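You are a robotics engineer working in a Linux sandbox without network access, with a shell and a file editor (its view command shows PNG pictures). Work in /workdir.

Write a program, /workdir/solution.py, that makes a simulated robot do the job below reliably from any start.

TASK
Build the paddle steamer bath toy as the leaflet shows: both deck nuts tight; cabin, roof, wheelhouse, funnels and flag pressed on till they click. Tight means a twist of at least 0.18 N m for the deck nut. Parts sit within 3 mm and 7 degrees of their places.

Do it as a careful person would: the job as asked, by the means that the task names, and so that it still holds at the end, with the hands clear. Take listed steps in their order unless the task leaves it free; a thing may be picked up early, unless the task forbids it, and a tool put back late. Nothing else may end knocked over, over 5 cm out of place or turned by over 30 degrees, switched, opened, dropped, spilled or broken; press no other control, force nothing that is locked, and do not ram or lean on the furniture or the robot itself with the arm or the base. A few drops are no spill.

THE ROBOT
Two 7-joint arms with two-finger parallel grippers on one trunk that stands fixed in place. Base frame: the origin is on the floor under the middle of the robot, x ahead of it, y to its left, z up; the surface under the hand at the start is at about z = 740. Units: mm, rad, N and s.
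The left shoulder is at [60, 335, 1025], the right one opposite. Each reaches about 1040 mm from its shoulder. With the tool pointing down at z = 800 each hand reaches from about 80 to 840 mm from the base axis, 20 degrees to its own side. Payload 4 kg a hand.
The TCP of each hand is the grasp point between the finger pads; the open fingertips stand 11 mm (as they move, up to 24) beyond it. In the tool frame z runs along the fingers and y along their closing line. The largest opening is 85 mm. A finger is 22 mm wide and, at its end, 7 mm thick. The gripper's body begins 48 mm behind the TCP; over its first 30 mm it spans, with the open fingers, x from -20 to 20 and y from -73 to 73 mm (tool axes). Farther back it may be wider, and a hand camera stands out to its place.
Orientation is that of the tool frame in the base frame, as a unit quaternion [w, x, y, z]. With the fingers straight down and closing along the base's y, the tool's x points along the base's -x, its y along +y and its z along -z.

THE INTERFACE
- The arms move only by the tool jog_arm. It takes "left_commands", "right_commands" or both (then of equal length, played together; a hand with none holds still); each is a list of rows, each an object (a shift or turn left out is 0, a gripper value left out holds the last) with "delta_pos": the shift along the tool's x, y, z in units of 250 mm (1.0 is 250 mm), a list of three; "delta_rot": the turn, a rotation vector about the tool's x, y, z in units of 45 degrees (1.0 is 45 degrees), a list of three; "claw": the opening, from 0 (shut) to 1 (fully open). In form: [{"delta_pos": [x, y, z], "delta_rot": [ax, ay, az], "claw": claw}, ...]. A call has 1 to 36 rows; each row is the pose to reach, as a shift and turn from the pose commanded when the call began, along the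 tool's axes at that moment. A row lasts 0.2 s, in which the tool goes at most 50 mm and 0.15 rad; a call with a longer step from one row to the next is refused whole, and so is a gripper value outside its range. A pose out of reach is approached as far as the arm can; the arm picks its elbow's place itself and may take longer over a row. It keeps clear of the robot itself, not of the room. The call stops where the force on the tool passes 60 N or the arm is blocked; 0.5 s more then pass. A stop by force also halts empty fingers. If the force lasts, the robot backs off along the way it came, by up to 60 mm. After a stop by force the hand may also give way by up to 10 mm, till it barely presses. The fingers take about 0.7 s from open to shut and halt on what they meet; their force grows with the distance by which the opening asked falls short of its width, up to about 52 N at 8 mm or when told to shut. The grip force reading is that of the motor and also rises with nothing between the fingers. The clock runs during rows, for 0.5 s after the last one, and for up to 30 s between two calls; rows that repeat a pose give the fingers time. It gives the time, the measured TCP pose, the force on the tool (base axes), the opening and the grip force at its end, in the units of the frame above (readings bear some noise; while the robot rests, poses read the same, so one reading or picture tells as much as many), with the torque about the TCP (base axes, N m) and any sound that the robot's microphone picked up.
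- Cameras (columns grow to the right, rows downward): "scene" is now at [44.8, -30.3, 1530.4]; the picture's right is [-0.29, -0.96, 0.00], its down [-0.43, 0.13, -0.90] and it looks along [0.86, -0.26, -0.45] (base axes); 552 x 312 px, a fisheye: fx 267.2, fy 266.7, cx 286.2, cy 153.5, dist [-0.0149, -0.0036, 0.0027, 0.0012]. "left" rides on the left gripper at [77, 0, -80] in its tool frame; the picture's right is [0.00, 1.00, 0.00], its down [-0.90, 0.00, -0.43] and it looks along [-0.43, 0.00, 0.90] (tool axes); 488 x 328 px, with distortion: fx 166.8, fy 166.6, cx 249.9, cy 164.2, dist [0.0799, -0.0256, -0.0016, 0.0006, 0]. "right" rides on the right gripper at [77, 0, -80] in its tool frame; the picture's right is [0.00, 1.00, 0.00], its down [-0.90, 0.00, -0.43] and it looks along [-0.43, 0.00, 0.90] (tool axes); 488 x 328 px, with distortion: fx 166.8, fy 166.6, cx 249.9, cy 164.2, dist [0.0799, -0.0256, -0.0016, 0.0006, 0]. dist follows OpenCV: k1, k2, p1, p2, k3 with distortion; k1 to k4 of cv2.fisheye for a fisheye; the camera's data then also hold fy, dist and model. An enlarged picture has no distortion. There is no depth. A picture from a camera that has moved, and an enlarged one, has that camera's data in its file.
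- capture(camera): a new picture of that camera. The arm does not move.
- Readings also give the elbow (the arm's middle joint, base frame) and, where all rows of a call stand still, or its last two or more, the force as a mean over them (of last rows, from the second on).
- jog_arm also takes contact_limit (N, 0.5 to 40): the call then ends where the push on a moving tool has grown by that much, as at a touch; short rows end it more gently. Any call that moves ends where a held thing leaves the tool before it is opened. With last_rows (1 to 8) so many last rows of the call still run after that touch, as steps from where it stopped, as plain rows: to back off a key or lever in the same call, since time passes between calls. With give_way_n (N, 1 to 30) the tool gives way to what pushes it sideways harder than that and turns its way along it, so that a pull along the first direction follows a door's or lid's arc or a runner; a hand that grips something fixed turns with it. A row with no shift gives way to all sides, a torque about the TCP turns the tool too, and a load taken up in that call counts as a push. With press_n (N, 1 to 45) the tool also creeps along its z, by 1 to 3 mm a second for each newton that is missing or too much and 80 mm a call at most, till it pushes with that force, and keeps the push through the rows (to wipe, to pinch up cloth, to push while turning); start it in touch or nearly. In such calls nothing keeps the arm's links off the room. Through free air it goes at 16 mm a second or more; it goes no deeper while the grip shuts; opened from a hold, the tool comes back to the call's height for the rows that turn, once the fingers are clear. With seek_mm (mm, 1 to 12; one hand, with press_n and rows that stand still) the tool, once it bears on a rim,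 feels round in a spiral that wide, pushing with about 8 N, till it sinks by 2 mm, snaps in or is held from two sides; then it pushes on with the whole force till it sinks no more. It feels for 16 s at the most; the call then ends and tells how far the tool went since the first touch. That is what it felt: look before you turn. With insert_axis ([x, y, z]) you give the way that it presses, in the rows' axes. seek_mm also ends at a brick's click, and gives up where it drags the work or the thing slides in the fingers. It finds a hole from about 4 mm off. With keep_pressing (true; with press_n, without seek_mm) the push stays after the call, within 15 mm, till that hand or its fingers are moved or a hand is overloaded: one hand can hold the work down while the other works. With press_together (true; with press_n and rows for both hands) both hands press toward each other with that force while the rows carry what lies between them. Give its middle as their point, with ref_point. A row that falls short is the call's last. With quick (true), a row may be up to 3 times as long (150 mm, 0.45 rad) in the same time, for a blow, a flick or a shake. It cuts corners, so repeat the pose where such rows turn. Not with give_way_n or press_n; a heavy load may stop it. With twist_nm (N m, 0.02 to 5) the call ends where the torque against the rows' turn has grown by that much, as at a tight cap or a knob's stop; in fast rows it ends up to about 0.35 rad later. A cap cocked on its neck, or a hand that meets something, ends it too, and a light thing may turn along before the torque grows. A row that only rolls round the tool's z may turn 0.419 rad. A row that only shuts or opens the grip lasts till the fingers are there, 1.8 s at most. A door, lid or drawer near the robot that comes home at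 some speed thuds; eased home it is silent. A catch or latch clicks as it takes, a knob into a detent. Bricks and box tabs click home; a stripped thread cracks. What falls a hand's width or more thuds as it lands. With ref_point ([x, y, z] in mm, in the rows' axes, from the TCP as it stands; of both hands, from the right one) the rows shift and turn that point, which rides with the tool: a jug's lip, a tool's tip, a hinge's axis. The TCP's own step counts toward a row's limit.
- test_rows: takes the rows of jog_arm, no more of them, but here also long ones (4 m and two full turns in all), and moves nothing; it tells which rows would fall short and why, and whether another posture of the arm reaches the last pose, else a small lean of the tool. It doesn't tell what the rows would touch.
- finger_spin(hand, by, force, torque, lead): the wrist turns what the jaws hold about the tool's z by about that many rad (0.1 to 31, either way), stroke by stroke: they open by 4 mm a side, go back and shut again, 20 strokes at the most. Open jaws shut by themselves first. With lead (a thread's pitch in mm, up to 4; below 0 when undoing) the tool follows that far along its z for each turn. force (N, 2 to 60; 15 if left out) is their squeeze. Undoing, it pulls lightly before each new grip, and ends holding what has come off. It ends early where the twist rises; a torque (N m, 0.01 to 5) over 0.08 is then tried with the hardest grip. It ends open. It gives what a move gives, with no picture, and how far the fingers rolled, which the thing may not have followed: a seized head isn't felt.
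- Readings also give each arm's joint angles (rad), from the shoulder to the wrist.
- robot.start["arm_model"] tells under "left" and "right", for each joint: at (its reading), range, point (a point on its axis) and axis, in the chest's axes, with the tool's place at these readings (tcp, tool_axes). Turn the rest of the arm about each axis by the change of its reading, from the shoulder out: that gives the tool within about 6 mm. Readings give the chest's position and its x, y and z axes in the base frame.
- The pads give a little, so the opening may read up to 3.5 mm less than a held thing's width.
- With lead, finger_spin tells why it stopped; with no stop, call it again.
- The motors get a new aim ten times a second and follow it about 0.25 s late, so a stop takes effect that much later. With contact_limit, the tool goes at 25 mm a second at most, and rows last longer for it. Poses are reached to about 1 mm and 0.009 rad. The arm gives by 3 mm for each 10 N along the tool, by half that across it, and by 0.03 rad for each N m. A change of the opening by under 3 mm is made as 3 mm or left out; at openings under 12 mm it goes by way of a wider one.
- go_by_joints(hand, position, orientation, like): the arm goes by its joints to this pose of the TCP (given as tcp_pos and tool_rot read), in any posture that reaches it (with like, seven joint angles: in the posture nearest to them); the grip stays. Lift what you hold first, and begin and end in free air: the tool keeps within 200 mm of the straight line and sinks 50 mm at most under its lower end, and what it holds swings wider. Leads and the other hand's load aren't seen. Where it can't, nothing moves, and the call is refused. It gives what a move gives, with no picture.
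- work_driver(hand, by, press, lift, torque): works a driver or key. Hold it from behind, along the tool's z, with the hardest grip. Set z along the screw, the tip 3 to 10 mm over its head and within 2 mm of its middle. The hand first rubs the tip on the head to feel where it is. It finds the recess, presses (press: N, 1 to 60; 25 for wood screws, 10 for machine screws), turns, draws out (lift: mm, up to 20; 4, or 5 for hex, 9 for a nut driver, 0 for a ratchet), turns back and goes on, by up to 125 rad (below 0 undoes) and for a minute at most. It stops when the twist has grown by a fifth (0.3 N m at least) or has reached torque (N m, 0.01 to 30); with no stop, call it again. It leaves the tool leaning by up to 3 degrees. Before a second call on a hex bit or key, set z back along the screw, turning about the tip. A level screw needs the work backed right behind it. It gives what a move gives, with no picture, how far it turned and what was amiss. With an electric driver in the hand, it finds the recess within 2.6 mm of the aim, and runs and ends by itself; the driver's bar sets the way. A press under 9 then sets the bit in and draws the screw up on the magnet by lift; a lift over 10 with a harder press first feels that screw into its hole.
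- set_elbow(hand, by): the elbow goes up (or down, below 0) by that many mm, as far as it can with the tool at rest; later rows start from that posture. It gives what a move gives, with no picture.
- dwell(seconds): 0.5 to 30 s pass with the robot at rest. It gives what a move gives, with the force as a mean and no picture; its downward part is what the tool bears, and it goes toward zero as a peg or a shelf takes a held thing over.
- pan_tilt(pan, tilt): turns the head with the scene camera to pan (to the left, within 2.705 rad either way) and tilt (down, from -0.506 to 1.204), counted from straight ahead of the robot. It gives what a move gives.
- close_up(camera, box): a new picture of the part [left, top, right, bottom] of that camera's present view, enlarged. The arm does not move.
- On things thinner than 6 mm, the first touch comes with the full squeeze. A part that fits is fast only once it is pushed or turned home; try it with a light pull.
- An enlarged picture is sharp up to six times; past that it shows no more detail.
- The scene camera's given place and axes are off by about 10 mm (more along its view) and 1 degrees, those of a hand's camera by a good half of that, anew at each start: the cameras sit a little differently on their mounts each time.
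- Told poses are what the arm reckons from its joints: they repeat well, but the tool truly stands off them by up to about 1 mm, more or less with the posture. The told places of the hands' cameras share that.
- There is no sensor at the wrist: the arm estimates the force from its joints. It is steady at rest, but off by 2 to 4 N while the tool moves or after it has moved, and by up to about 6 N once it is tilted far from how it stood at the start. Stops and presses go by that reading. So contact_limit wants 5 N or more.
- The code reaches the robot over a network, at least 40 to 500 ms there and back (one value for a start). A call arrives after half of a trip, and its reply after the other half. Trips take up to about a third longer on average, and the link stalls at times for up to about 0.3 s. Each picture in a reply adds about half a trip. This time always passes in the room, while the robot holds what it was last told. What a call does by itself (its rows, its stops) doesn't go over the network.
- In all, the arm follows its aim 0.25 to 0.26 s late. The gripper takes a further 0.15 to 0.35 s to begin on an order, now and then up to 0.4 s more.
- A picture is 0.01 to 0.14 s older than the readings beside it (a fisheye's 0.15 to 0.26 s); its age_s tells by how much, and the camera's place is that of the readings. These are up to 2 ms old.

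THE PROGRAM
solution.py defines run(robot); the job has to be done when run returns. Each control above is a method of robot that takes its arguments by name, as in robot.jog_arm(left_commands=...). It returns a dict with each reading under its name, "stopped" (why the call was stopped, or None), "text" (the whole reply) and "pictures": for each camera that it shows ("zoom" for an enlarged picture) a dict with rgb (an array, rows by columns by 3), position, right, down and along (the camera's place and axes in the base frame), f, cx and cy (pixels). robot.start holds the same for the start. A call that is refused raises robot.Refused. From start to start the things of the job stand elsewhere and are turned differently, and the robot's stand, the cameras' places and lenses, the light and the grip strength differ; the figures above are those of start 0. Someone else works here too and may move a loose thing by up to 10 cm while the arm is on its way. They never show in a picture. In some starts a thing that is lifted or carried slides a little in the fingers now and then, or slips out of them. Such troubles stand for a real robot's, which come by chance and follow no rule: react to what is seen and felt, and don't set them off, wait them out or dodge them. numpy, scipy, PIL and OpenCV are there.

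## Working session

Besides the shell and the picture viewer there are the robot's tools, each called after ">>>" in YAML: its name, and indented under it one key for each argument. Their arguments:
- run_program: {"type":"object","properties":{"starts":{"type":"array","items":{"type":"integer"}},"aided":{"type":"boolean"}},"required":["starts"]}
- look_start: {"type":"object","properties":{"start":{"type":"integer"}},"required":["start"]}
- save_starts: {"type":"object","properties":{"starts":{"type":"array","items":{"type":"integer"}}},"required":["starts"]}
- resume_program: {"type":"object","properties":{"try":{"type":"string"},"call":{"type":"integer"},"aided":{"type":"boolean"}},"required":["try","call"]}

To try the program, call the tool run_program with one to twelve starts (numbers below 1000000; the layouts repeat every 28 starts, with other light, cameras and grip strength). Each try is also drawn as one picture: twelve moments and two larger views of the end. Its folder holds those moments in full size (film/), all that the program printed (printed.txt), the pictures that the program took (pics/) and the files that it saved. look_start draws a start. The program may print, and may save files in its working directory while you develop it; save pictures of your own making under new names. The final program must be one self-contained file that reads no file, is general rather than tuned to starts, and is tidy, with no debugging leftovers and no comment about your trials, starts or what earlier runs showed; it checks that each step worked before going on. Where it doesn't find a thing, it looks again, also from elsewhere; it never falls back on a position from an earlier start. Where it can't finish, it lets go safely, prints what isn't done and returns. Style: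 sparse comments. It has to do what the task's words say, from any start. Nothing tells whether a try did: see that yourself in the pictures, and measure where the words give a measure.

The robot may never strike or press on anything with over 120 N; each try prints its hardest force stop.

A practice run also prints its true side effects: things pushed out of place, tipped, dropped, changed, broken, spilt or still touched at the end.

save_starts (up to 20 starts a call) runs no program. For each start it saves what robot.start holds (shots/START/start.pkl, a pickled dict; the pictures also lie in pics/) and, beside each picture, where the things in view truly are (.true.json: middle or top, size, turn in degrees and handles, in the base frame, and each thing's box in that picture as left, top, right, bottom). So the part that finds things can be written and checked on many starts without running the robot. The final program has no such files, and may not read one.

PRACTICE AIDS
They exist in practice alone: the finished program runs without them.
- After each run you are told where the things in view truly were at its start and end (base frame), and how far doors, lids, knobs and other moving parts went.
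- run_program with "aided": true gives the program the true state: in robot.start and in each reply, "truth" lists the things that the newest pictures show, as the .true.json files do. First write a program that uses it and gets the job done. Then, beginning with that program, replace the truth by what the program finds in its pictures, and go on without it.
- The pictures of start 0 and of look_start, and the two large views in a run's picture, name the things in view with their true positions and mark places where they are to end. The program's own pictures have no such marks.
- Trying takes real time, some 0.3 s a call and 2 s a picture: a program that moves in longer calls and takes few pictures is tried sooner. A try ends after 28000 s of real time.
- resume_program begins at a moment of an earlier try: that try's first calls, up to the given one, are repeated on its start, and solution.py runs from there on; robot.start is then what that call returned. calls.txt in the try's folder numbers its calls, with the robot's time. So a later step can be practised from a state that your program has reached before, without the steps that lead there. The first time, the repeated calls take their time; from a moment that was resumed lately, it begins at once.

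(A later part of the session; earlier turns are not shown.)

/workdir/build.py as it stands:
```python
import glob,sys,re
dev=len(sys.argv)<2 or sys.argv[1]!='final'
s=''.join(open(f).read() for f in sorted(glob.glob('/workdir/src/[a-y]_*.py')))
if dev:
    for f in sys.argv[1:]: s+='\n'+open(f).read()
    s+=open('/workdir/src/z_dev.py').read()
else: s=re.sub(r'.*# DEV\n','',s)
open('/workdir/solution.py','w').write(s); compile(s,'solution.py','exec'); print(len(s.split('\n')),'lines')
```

```bash
cd /workdir && python3 build.py final && wc -l solution.py && sed -n 1,520p solution.py
```

```text
1954 lines
1953 solution.py
"""Builds the paddle steamer bath toy with two arms.

Every part has a model made of convex solids. The models serve to find the parts in the
pictures, to measure them on the table and in the fingers, and to plan clear grasps.
"""
import collections
import functools
import itertools
import re

import cv2
import numpy as np
from scipy.optimize import least_squares
from scipy.spatial import ConvexHull, KDTree
from scipy.spatial.transform import Rotation

inv = np.linalg.inv
norm = np.linalg.norm


# ---------------------------------------------------------------- poses

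def shift(x=0.0, y=0.0, z=0.0):
    pose = np.eye(4)
    pose[:3, 3] = x, y, z
    return pose


def twist(vector):
    """Pose from three shifts (mm) and a rotation vector (rad)."""
    pose = shift(*vector[:3])
    pose[:3, :3] = cv2.Rodrigues(np.array(vector[3:6], float))[0]
    return pose


def untwist(pose):
    return np.r_[pose[:3, 3], Rotation.from_matrix(pose[:3, :3]).as_rotvec()]


def rx(degrees):
    return twist([0, 0, 0, np.radians(degrees), 0, 0])


def ry(degrees):
    return twist([0, 0, 0, 0, np.radians(degrees), 0])


def rz(degrees):
    return twist([0, 0, 0, 0, 0, np.radians(degrees)])


def apply(pose, points):
    return np.asarray(points, float) @ pose[:3, :3].T + pose[:3, 3]


def unit(v):
    return v / np.maximum(norm(v, axis=-1, keepdims=True), 1e-12)


def wrap(degrees):
    return (degrees + 180) % 360 - 180


def heading(v):
    return np.degrees(np.arctan2(v[1], v[0]))


def angle(a, b):
    return np.degrees(np.arccos(np.clip(np.dot(a, b), -1, 1)))


def lean(pose):
    return angle(pose[:3, 2], [0, 0, 1])


def turn_between(a, b):
    return np.degrees(np.arccos(np.clip((np.sum(a[:3, :3] * b[:3, :3]) - 1) / 2, -1, 1)))


def about(point, pose):
    return shift(*point) @ pose @ inv(shift(*point))


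def alike(a, b, mm, degrees):
    return norm((a - b)[:3, 3]) < mm and turn_between(a, b) < degrees


def ramp(x, low, high):
    return np.clip((x - low) / (high - low), 0, 1)


# ---------------------------------------------------------------- models

def grid(*axes):
    return np.array(list(itertools.product(*axes)), float)


def box(x0, x1, y0, y1, z0, z1):
    return grid((x0, x1), (y0, y1), (z0, z1))


def ring(radius, z, x=0.0, y=0.0, sides=28):
    a = np.arange(sides) * 2 * np.pi / sides
    return np.c_[x + radius * np.cos(a), y + radius * np.sin(a), np.full(sides, float(z))]


def lathe(profile, x=0.0, y=0.0):
    return np.vstack([ring(radius, z, x, y) for radius, z in profile])


def rod(radius, z0, z1, x=0.0, y=0.0):
    return lathe([(radius, z0), (radius, z1)], x, y)


def level(outline, z):
    return np.c_[outline, np.full(len(outline), float(z))]


class Model:
    """Convex solids, each (colour, corners), and marks, each (colour, loop).

    A mark is the rim of a hole or a patch. It runs anticlockwise as seen from outside,
    and its colour is the one around it. A solid without a colour is not looked for in pictures.
    """

    def __init__(self, solids, marks=(), spacing=2.0, rounding=0.0):
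        self.solids, self.marks = solids, marks
        self.rounding = np.broadcast_to(rounding, len(solids))
        self.corners = np.vstack([points for _, points in solids])
        hulls = [ConvexHull(points) for _, points in solids]
        planes = [h.equations[np.unique(h.equations.round(4) + 0.0, axis=0, return_index=True)[1]] for h in hulls]
        self.planes = np.vstack(planes)
        self.first = np.cumsum([0] + [len(p) for p in planes[:-1]])
        self.centre, self.half = (self.corners.min(0) + self.corners.max(0)) / 2, np.ptp(self.corners, axis=0) / 2
        self.radius = norm(self.corners - self.centre, axis=1).max()
        self._sample_edges(hulls, spacing)
        self.cloud = self._sample_faces(hulls, max(3.0, spacing))

    def _sample_edges(self, hulls, spacing):
        edges = []
        for (colour, points), hull, rounding in zip(self.solids, hulls, self.rounding):
            normals = hull.equations[:, :3]
            for i, k in zip(*np.nonzero(hull.neighbors > np.arange(len(normals))[:, None])):
                j = hull.neighbors[i, k]
                if normals[i] @ normals[j] < 0.9995:
                    edges.append((*points[np.delete(hull.simplices[i], k)], normals[i], normals[j], colour, False, rounding))
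        for colour, loop in self.marks:
            normal = unit(np.cross(loop[1] - loop[0], loop[2] - loop[1]))
            for a, b in zip(loop, np.roll(loop, -1, 0)):
                edges.append((a, b, normal, unit(np.cross(normal, b - a)), colour, True, 0))
        a, b, n1, n2, colour, mark, rounding = map(np.array, zip(*edges))
        count = np.maximum(1, np.round(norm(b - a, axis=1) / spacing)).astype(int)
        i = np.repeat(np.arange(len(a)), count)
        points = a[i] + (b - a)[i] * np.concatenate([(np.arange(n) + 0.5) / n for n in count])[:, None]
        exposed = np.ones(len(i), bool)
        for n, other in ((n1[i], n2[i]), (n2[i], n1[i])):
            inward = unit(n * np.sum(n * other, 1, keepdims=True) - other)
            exposed &= self.distance(points + 0.3 * inward + 0.05 * n) > 0.01
        keep = (exposed | mark[i]) & np.array([c is not None for c in colour])[i]
        i = i[keep]
        self.points, self.tangents, self.lengths = points[keep], unit(b - a)[i], (norm(b - a, axis=1) / count)[i]
        self.n1, self.n2, self.colours, self.is_mark = n1[i], n2[i], colour[i], mark[i]
        cosines = np.sum(self.n1 * self.n2, 1, keepdims=True)
        self.sharp, self.fillets = cosines[:, 0] < 0.6, rounding[i, None]
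        self.cores = self.points - self.fillets * (self.n1 + self.n2) / np.maximum(1 + cosines, 0.5)

    def _sample_faces(self, hulls, spacing):
        cloud = [self.corners]
        for hull in hulls:
            for a, b, c in hull.points[hull.simplices]:
                u, v = np.meshgrid(np.linspace(0, 1, 2 + int(norm(b - a) / spacing)),
                                   np.linspace(0, 1, 2 + int(norm(c - a) / spacing)))
                inside = u + v <= 1.001
                cloud.append(a + np.outer(u[inside], b - a) + np.outer(v[inside], c - a))
        cloud = np.vstack(cloud)
        return cloud[np.unique(np.round(cloud / spacing), axis=0, return_index=True)[1]]

    def distance(self, points):
        """Lower bound of each point's distance from the model, below zero inside it."""
        heights = (batch @ self.planes[:, :3].T + self.planes[:, 3] for batch in np.array_split(points, 1 + len(points) // 500))
        return np.concatenate([np.maximum.reduceat(h, self.first, axis=1).min(1) for h in heights])

    def clearance(self, pose, cloud, enough):
        local = (cloud - pose[:3, 3]) @ pose[:3, :3]
        near = local[(np.abs(local - self.centre) < self.half + enough).all(1)]
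        return min(enough, self.distance(near).min()) if len(near) else enough

    def hides(self, points, eye, grow=-0.03):
        if len(points) > 500:
            eye = np.broadcast_to(eye, points.shape)
            return np.concatenate([self.hides(points[i:i + 500], eye[i:i + 500], grow) for i in range(0, len(points), 500)])
        heights = points @ self.planes[:, :3].T + self.planes[:, 3] - grow
        rates = (eye - points) @ self.planes[:, :3].T + 1e-9
        t = -heights / rates
        enter = np.maximum.reduceat(np.where(rates < 0, t, 0), self.first, axis=1)
        leave = np.minimum.reduceat(np.where(rates > 0, t, 1), self.first, axis=1)
        return (np.maximum(enter, 0) < np.minimum(leave, 1)).any(1)

    def edges_seen(self, eye, most=1500):
        """Indices of the edge samples seen from eye, and which of them are outlines."""
        sight = unit(eye - self.points)
        d1, d2 = np.sum(sight * self.n1, 1), np.sum(sight * self.n2, 1)
        outline = (d1 * d2 < 0) & ~self.is_mark
        crease = np.where(self.is_mark, d1 > 0.15, self.sharp & (np.minimum(d1, d2) > 0.15))
        i = np.nonzero(outline | crease)[0]
        i = i[::1 + len(i) // most]
        i = i[~self.hides(self.points[i], eye)]
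        return i, outline[i] | self.is_mark[i]


def tip(opening):
    """How far the fingertips stand beyond the TCP."""
    return np.sqrt(57 ** 2 - (opening / 2 - 6) ** 2) - 33


@functools.lru_cache(None)
def gripper(opening):
    y, z = opening / 2, tip(opening)
    finger = [box(-11, 11, y, y + 7, z - 37.5, z), box(-9, 9, y + 1, y + 13.5, z - 42, z - 6),
              box(-14, 14, y + 1, y + 32, z - 62, z - 42),
              np.vstack([box(-14, 14, y + 18, y + 32, z - 55, z - 43), box(-14, 14, 48 + y / 5, 64 + y / 5, -85, -62)]),
              np.vstack([box(-20, 20, y + 1, y + 15, z - 48, z - 36), box(-20, 20, 5, 22, -80, -70)])]
    body = [np.vstack([box(-20, 20, -25, 25, -80, -62), box(-24, 24, -44, 44, -100, -82)]), rod(40, -140, -93),
            rod(47, -350, -138), box(-58, -33, -22, 22, -122, -77), box(35, 102, -17, 17, -120, -82),
            box(35, 88, -48, 48, -168, -133)]
    return Model([(None, p) for p in finger + [p * [1, -1, 1] for p in finger] + body], spacing=12)


# ---------------------------------------------------------------- the kit (x runs from bow to stern)

def inset(outline, by):
    ahead = unit(np.roll(outline, -1, 0) - outline)[:, ::-1] * [-1, 1]
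    behind = np.roll(ahead, 1, 0)
    return outline + (ahead + behind) * by / (1 + np.sum(ahead * behind, 1, keepdims=True))


def walls(bottom, top, height, thickness):
    ribs = np.stack([level(bottom, 0), level(inset(bottom, thickness), 0),
                     level(top, height), level(inset(top, thickness), height)], 1)
    return [np.vstack(pair) for pair in zip(ribs, np.roll(ribs, -1, 0))]


def on_side(azimuth, distance, loop):
    return apply(rz(azimuth) @ shift(0, -distance) @ rx(90), loop)


HALF_PLAN = np.array([(-125, 16), (-100, 32), (-65, 45), (110, 45), (130, 35), (140, 16)], float)
PLAN = np.vstack([[(-140, 0)], HALF_PLAN * [1, -1], HALF_PLAN[::-1]])
STUDS, MAST_X = (-72, 102), -111


def hull_model():
    keel = PLAN * [0.83, 0.86]
    red = [np.vstack([level(keel, 0), level(keel + (PLAN - keel) / 7, 6)]), rod(7.4, 24, 40, 149)]
    for wall in walls(keel, PLAN, 42, 4.1):
        if np.ptp(wall[:, 0]) < 100:
            red.append(wall)
            continue
        fore, aft = wall[wall[:, 0] < 0], wall[wall[:, 0] > 0]
        notch = [fore * [0, 1, 1] + [x, 0, 0] for x in (25.5, 34.5)]
        sill = [np.vstack([rib[:2], rib[:2] + (rib[2:] - rib[:2]) * 29 / 42]) for rib in notch]
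        red += [np.vstack([fore, notch[0]]), np.vstack([aft, notch[1]]), np.vstack(sill)]
    for s in (1, -1):
        red += [box(-56.5, 10.5, 18.4 * s, 21.5 * s, 1, 14), box(-23 + 30.4 * s, -23 + 33.5 * s, -21.5, 21.5, 1, 14)]
    red += [rod(6.1, 1, 42, x) for x in STUDS]
    studs = [("white", lathe([(4.1, 42), (4.1, 57.5), (3, 60)], x)) for x in STUDS]
    return Model([("red", p) for p in red] + studs, [("red", ring(4.65, 40, 149))], 3)


def tray(name, colour, fixtures):
    turns = np.radians([90 * corner + step for corner in range(4) for step in (1, 30, 60, 89)])
    circle = np.c_[np.cos(turns), np.sin(turns)]
    outline = np.sign(circle) * [127, 102] + 18 * circle
    model = Model([(colour, np.vstack([level(inset(outline, 2), 0), level(outline, 11)]))], spacing=5)
    model.sharp[:] = False
    rim = [(colour, p) for p in walls(outline, outline, 11, 4)]
    return Kind(name, model, yaws=30, obstacle=Model(rim + [(None, p) for p in fixtures], spacing=3))


def pinch(centre, width, depth, frames=(np.eye(4),), cost=0.0, final=True, tilts=range(0, 360, 10)):
    """Grasps across the y of each frame, at each tilt, with the fingertips depth beyond centre.

    Only a final grasp may put the part in its place.
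    """
    back = shift(0, 0, depth - tip(width))
    return [Grasp(shift(*centre) @ frame @ ry(tilt) @ rx(180) @ rz(flip) @ back, width, cost, final)
            for frame in frames for tilt in tilts for flip in (0, 180)]


def improvised_grasps(model, pose, floor):
    """Grasps from above on any two opposed bulges of a part as it lies."""
    points = apply(pose, np.vstack([model.cloud, model.points]))
    grasps = []
    for spin, roll in itertools.product(range(0, 180, 10), (0, -8, 8)):
        frame = shift(*apply(pose, model.centre)[:2], floor) @ rz(heading(pose[:3, np.argmin(np.abs(pose[2, :3]))]) + spin) @ rx(roll)
        local = apply(inv(frame), points)
        for aside, height in itertools.product(range(-28, 29, 4), (0.3, 3, 5.5, 8, 12)):
            beyond = np.maximum(np.abs(local[:, 0] - aside) - 10, height + 1 - local[:, 2])
            between, nearby = local[beyond < 0], local[beyond < 2.5, 1]
            if len(between) < 10:
                continue
            low, high = between[:, 1].min(), between[:, 1].max()
            one, other = (between[np.abs(between[:, 1] - side) < 0.5, ::2] for side in (low, high))
            skew = max(norm(one[:, None] - other, axis=2).min() / (high - low + 1), (low - nearby.min()) / 3, (nearby.max() - high) / 3)
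            if 7 < high - low < 72 and skew < 0.25:
                width = round(high - low)
                tool = inv(pose) @ frame @ shift(aside, (low + high) / 2, height + tip(width)) @ rx(180)
                cost = 1.5 + 8 * skew + abs(aside) / 20 + 2 * ramp(between[:, 2].max() - height, 8, 2)
                grasps += [Grasp(tool @ flip, width, cost, False) for flip in HALF_TURN]
    return grasps


class Kind:
    """A sort of thing. turns leave it unchanged; each of downs may point down when it rests."""

    def __init__(self, name, model, turns=(np.eye(4),), downs=((0, 0, -1),), grasps=(), yaws=180, obstacle=None):
        self.name, self.model, self.turns, self.grasps, self.yaws = name, model, np.array(turns), grasps, yaws
        self.obstacle = obstacle or model
        self.paint = model.solids[0][0]
        self.rests = []
        for down in downs:
            rest = twist(np.r_[0, 0, 0, Rotation.align_vectors([[0, 0, -1]], [down])[0].as_rotvec()])
            self.rests.append(shift(*-apply(rest, model.centre)[:2], -apply(rest, model.corners)[:, 2].min()) @ rest)

    def resting_poses(self, step):
        """The different ways to rest at the origin, step degrees apart."""
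        poses = []
        for rest in self.rests:
            folds = np.sum((rest @ self.turns @ inv(rest))[:, 2, 2] > 0.999)
            span = 360 / folds if folds < 8 else step
            poses += [rz(yaw) @ rest for yaw in np.arange(0, span - 1e-6, step) if abs(wrap(yaw)) <= self.yaws]
        return poses

    def rests_as_usual(self, pose):
        return np.max((self.rests[0] @ self.turns)[:, 2, :3] @ pose[2, :3]) > 0.9

    def steady(self, rest):
        corners = apply(rest, self.model.corners)
        return np.ptp(corners[corners[:, 2] < 0.6, :2], axis=0).max() > 0.45 * corners[:, 2].max()

    def settled(self, pose, floor):
        """The resting pose closest to pose."""
        ups = np.vstack([(rest @ self.turns)[:, 2, :3] for rest in self.rests]) @ pose[:3, :3].T
        up, centre = ups[np.argmax(ups[:, 2])], apply(pose, self.model.centre)
        pose = twist(np.r_[centre, unit(np.cross(up, [0, 0, 1])) * np.arccos(min(up[2], 1))]) @ shift(*-centre) @ pose
        return shift(z=floor - apply(pose, self.model.corners)[:, 2].min()) @ pose

    def matched(self, pose, other):
        """Like nearest, but a round part is spun to match exactly."""
        pose = self.nearest(pose, other)
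        return pose @ rz(heading((inv(pose) @ other)[:3, 0])) if len(self.turns) >= len(ROUND) else pose

    def nearest(self, pose, other):
        """Of the poses that look like pose, the one turned least from other."""
        poses = pose @ self.turns
        return poses[np.argmax(np.sum(poses[:, :3, :3] * other[:3, :3], (1, 2)))]


Grasp = collections.namedtuple("Grasp", "tool width cost final")
TRAY_FLOOR = 4
ROUND = [rz(a) for a in range(0, 360, 15)]
ACROSS = ROUND[:12]
HALF_TURN = [rz(0), rz(180)]
END_OR_SIDE = [(0, 0, -1), (1, 0, 0), (0, 0, 1)]
ANY_FACE = [(0, 0, -1), (0, 1, 0), (1, 0, 0), (0, 0, 1)]

MAST_HOLDER = (40, -88)
GREEN_TRAY = tray("green tray", "tray", [
    rod(7, 1, 18, *MAST_HOLDER), rod(7, 1, 40, -98, -86), rod(3, 1, 18, -45, -30), rod(4, 1, 11, -108, -34)])
GREY_TRAY = tray("grey tray", "grey", [box(x - 10, x + 10, y - 2, y + 2, 1, 10) for x in (-12, 102) for y in (-77, -43)])
LEAFLET = Kind("leaflet", Model([("white", apply(ry(30), box(0, 3, -210, 210, 3, 95)))], spacing=6), yaws=30, obstacle=Model(
    [(None, np.vstack([box(2, 195, -217, 217, 0, 1), box(155, 195, -217, 217, 264, 265)]))], spacing=6))

HULL = Kind("hull", hull_model(), grasps=[
    g for s in (1, -1) for g in pinch((6, 41.5 * s, 32), 4, 10, [rx(-8.5 * s)])])
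BALLAST = Kind(
    "ballast block", Model([("grey", box(-30, 30, -18, 18, -13, 13))], rounding=0.8),
    HALF_TURN + [rx(180), ry(180)], ANY_FACE[:3],
    pinch((0, 0, 0), 36, 2) + pinch((0, 0, 0), 26, 2, [rx(90)], 1, False))
AXLE = Kind(
    "paddle wheel axle", Model([("yellow", rod(28.7, 46.8, 67)), ("yellow", rod(28.7, -67, -46.8)),
                                ("white", rod(4.1, -69, 69)), ("white", rod(8.1, -24, 24))]),
    ROUND + [turn @ rx(180) for turn in ROUND], [(1, 0, 0), (0, 0, -1)], pinch((0, 0, 0), 16, 10, ACROSS))
DECK = Kind(
    "deck", Model([("cream", np.vstack([level(inset(PLAN, -0.45), z) for z in (3.5, 4)])), ("cream", box(-31, 61.4, -22.2, 22.2, 3.6, 16)),
                   ("cream", rod(7.6, 3.6, 20, MAST_X)), (None, np.vstack([level(PLAN, z) for z in (0, 3.2)]))],
                  [("cream", ring(4.4, 4, x)) for x in STUDS] + [("cream", ring(4.3, 20, MAST_X))], 3, (0, 0.8, 0, 0)),
    grasps=pinch((15, 0, 10), 44, 4.5) + pinch((-15, 0, 10), 44, 4.5, cost=1))
NUT = Kind(
    "deck nut", Model([("blue", lathe([(13.45, 0), (13.45, 12), (11, 16.4)]))], [("blue", ring(4.5, 0)[::-1])], 1.5),
    ROUND, END_OR_SIDE, pinch((0, 0, 7), 27, 3, ACROSS) + pinch((0, 0, 10), 27, 2.3, ACROSS, 2))
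CABIN = Kind(
    "cabin", Model([("white", box(-50, 50, -26, 26, 0, 30)), ("white", box(-46.1, 46.1, -22.2, 22.2, 2, 36))],
                   [("yellow", on_side(a, 26.4, ring(5, 0, x, 18, 16))) for a in (0, 180) for x in (-33, -11, 11, 33)],
                   rounding=(1.8, 0.3)),
    HALF_TURN, ANY_FACE,
    pinch((0, 0, 16), 52, 6) + pinch((30, 0, 16), 52, 6, cost=1) + pinch((-30, 0, 16), 52, 6, cost=1)
    + pinch((0, 0, 16.3), 57.7, 3.6, [rx(20), rx(-20)], 3, False))
ROOF = Kind(
    "cabin roof", Model([("blue", box(-50, 50, -26, 26, 0, 11)), ("blue", box(-44.1, -22.9, -12.5, 12.5, 2, 19))]
                        + [("blue", lathe([(8, 2), (8, 19.5), (7, 21)], x)) for x in (2, 34)], rounding=(1.5, 1, 0, 0)),
    downs=[(0, 0, -1), (0, 0, 1)],
    grasps=pinch((0, 0, 6), 52, 4.5) + pinch((25, 0, 6), 52, 4.5, cost=1) + pinch((-25, 0, 6), 52, 4.5, cost=1)
    + pinch((0, 0, 6), 52, 2.6, cost=5, tilts=(-10, 10)) + pinch((0, 0, 6), 52, 0.8, cost=6, tilts=(-20, 20))
    + pinch((2, 0, 16), 16, 3.5, ACROSS[::3], 2))
WHEELHOUSE = Kind(
    "wheelhouse", Model([("yellow", box(-14, 14, -16, 16, 0, 26))],
                        [("yellow", on_side(a + b, d, level([(-w, 13), (w, 13), (w, 22), (-w, 22)], 0.2)))
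                         for a, d, w in ((0, 16, 10), (90, 14, 12)) for b in (0, 180)], 1.5, 2),
    HALF_TURN, ANY_FACE,
    pinch((0, 0, 13), 32, 6) + pinch((0, 0, 13), 28, 6, [rz(90)]) + pinch((0, 0, 13), 26, 6, [rx(90)], 1, False)
    + pinch((0, 0, 13), 39, 6, [rz(15), rz(-15)], 3, False) + pinch((0, 0, 13), 36, 6, [rz(75), rz(105)], 3, False))
FUNNEL = Kind(
    "funnel", Model([("red", rod(11.4, 0, 34.8)), ("dark", rod(12.05, 34.8, 44))],
                    [("dark", ring(8.4, 44)), ("red", ring(8.4, 0)[::-1])], 1.5),
    ROUND, END_OR_SIDE,
    pinch((0, 0, 22), 23, 7, ACROSS) + pinch((0, 0, 33), 24, 7, ACROSS, 0.5) + pinch((0, 0, 22), 23, 3.5, ACROSS, 2))
MAST = Kind(
    "mast", Model([("white", rod(6.2, 15, 60.2)), ("white", lathe([(4.1, 60.2), (4.1, 81.6), (3.4, 82.6)])),
                   ("white", lathe([(3.1, 82.6), (3.1, 97), (2.4, 98)])), ("white", lathe([(3.3, 0), (4.1, 1), (4.1, 15)]))], spacing=1.5),
    ROUND, END_OR_SIDE[:2], pinch((0, 0, 48), 12, 5, ACROSS))
BASKET = Kind(
    "lookout basket", Model([("red", lathe([(10, 0), (12, 2.2), (12.15, 14)]))], [("red", ring(10.1, 14)), ("red", ring(4.5, 0)[::-1])], 1.5),
    ROUND, END_OR_SIDE, pinch((0, 0, 7), 24, 4.5, ACROSS) + pinch((0, 0, 10.5), 24, 3, ACROSS, 0.7))
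FLAG = Kind(
    "flag", Model([("green", lathe([(6.15, 0), (6.15, 19.1), (4.15, 22)])),
                   ("green", np.array([(x, y, z) for y in (1, -1) for x, z in ((5, 4), (5, 20), (26, 12))], float))],
                  [("green", ring(3.4, 0)[::-1])], 1.2),
    downs=[(0, 0, -1), (0.2, 0.98, 0), (0.2, -0.98, 0)],
    grasps=pinch((0, 0, 12), 12, 6) + [
        g for s in (1, -1) for g in pinch((0, 0, 12), 12, 1.4, [rz(90 - 23 * s), rz(90 - 27 * s)], 1, tilts=[-90 * s])])
RUDDER = Kind(
    "rudder", Model([("yellow", lathe([(7.25, 0), (7.25, 14.1), (4.9, 16.1)])), ("yellow", lathe([(2.9, -18), (4.05, -16.7), (4.05, 1)])),
                     ("yellow", box(9.6, 29.9, -1.8, 1.8, -33.8, 2)), ("yellow", box(4, 16, -1.8, 1.8, 0.5, 7))], (), 1.5, (0, 0, 0.9, 0.4)),
    downs=[(0, 0, -1), (0.18, 0.98, 0), (0.18, -0.98, 0)],
    grasps=pinch((1, 0, 12), 14, 2.5) + [
        g for s in (1, -1) for g in pinch((0, 0, 19.3), 14, 5, [rz(90 - 10.2 * s)], 1, tilts=[-90 * s, -80 * s])])
SPOT = Kind("spot to press on", Model([("white", box(-1, 1, -1, 1, -3, -1))]), grasps=[
    Grasp(turn @ ry(tilt) @ shift(-9 * bool(tilt)) @ rx(180) @ flip @ shift(z=-tip(0)), 0, 0, True)
    for turn in ROUND for tilt in range(0, 41, 10) for flip in HALF_TURN])

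# entry: how far above its place a part first meets its host. askew: how else it may be set on, to be righted afterwards.
Step = collections.namedtuple("Step", "kind place host entry fastening askew", defaults=(None, ()))
STEPS = [
    Step(BALLAST, shift(-23, 0, 18), HULL, 9),
    Step(AXLE, shift(30, 0, 33) @ rx(90), HULL, 38),
    Step(DECK, shift(0, 0, 42.3), HULL, 18),
    Step(NUT, shift(STUDS[1], 0, 46.4), HULL, 14, "screw"),
    Step(NUT, shift(STUDS[0], 0, 46.4), HULL, 14, "screw"),
    Step(CABIN, shift(15, 0, 46.7), DECK, 12, "click"),
    Step(ROOF, shift(15, 0, 77.1), CABIN, 6, "click"),
    Step(WHEELHOUSE, shift(-19, 0, 88.2), ROOF, 8, "click"),
    Step(FUNNEL, shift(17, 0, 88.2), ROOF, 10, "click"),
    Step(FUNNEL, shift(49, 0, 88.2), ROOF, 10, "click"),
    Step(MAST, shift(MAST_X, 0, 47.3), DECK, 15),
    Step(BASKET, shift(MAST_X, 0, 107.4), MAST, 38),
    Step(FLAG, shift(MAST_X, 0, 129.3), MAST, 15.4, "click", ROUND[1:]),
    Step(RUDDER, shift(149, 0, 40), HULL, 18, None, [shift(z=8) @ rz(a) for a in range(-105, 106, 15)]),
]


# ---------------------------------------------------------------- measuring in pictures

def colour_map(rgb, name):
    """How well each pixel (0 to 1) suits a paint."""
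    r, g, b = np.moveaxis(rgb, -1, 0)
    top = np.maximum(np.maximum(r, g), b)
    scale = top + 20
    spread = (top - np.minimum(np.minimum(r, g), b)) / scale
    if name == "red":
        return ramp((r - np.maximum(g, b)) / scale, 0.10, 0.26) * ramp((g - b) / (np.abs(r - b) + 1), 0.45, 0.3)
    if name == "blue":
        return ramp((b - r) / scale, 0.12, 0.3) * ramp((b - g) / scale, 0.0, 0.08)
    if name == "yellow":
        return ramp((np.minimum(r, g) - b) / scale, 0.2, 0.34) * ramp((r - g) / scale, -0.05, 0.0)
    if name == "green":
        lead = g - np.maximum(r, b)
        return ramp(lead / np.sqrt(scale), 2.9, 4.0)
    if name == "tray":
        return ramp((g - r) / scale, 0.09, 0.17) * ramp((g - b) / scale, 0.0, 0.06)
    if name == "cream":
        warmth = ramp((r - b) / scale, 0.035, 0.075) * ramp((r - g) / scale, -0.015, 0.008) * ramp((r - g) / scale, 0.22, 0.14)
        return np.maximum(warmth * ramp(top, 70, 120), 0.65 * ramp(np.minimum(r, b), 220, 238))
    if name == "white":
        tinge = (g - (r + b) / 2) / scale
        return (ramp(spread, 0.18, 0.08) * ramp(tinge, 0.045, 0.02) * ramp(top, 80, 140)
                + ramp(spread, 0.24, 0.16) * ramp(tinge, 0.13, 0.08) * ramp(top, 40, 80)) / 2
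    if name == "grey":
        return ramp(spread, 0.2, 0.1) * ramp((g - (r + b) / 2) / scale, 0.06, 0.02) * ramp(top, 250, 170)
    return ramp(spread, 0.3, 0.15) * ramp(top, 130, 80)


def balanced(rgb, gains):
    """Applies colour gains. A channel that glare has clipped stays the brightest."""
    scaled = rgb * np.float32(gains)
    return scaled + ramp(rgb, 246, 253) * (scaled.max(2, keepdims=True) - scaled)


class View:
    """An undistorted picture and the pose of its camera."""

    def __init__(self, picture, mount=np.eye(4), gains=1.0):
        axes = Rotation.from_matrix(np.c_[picture["right"], picture["down"], picture["along"]])
        self.told = twist(np.r_[picture["position"], axes.as_rotvec()])
        self.pose = self.told @ mount
        self.f = picture["f"]
        self.middle = np.array([picture["cx"], picture["cy"]])
        self.rgb = cv2.GaussianBlur(balanced(picture["rgb"].astype(np.float32), gains), (0, 0), 0.7)
        self.lab = cv2.cvtColor(np.minimum(self.rgb / 255, 1), cv2.COLOR_RGB2Lab)
        self.size = np.array(self.rgb.shape[1::-1])
        self.tool, self.reading, self.blockers = None, None, []
        self._maps = {}

    def colour(self, name):
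        if name not in self._maps:
            self._maps[name] = np.vstack([colour_map(band, name) for band in np.array_split(self.rgb, 8)], dtype=np.float32)
        return self._maps[name]

    def local(self, points):
        return (points - self.pose[:3, 3]) @ self.pose[:3, :3]
```

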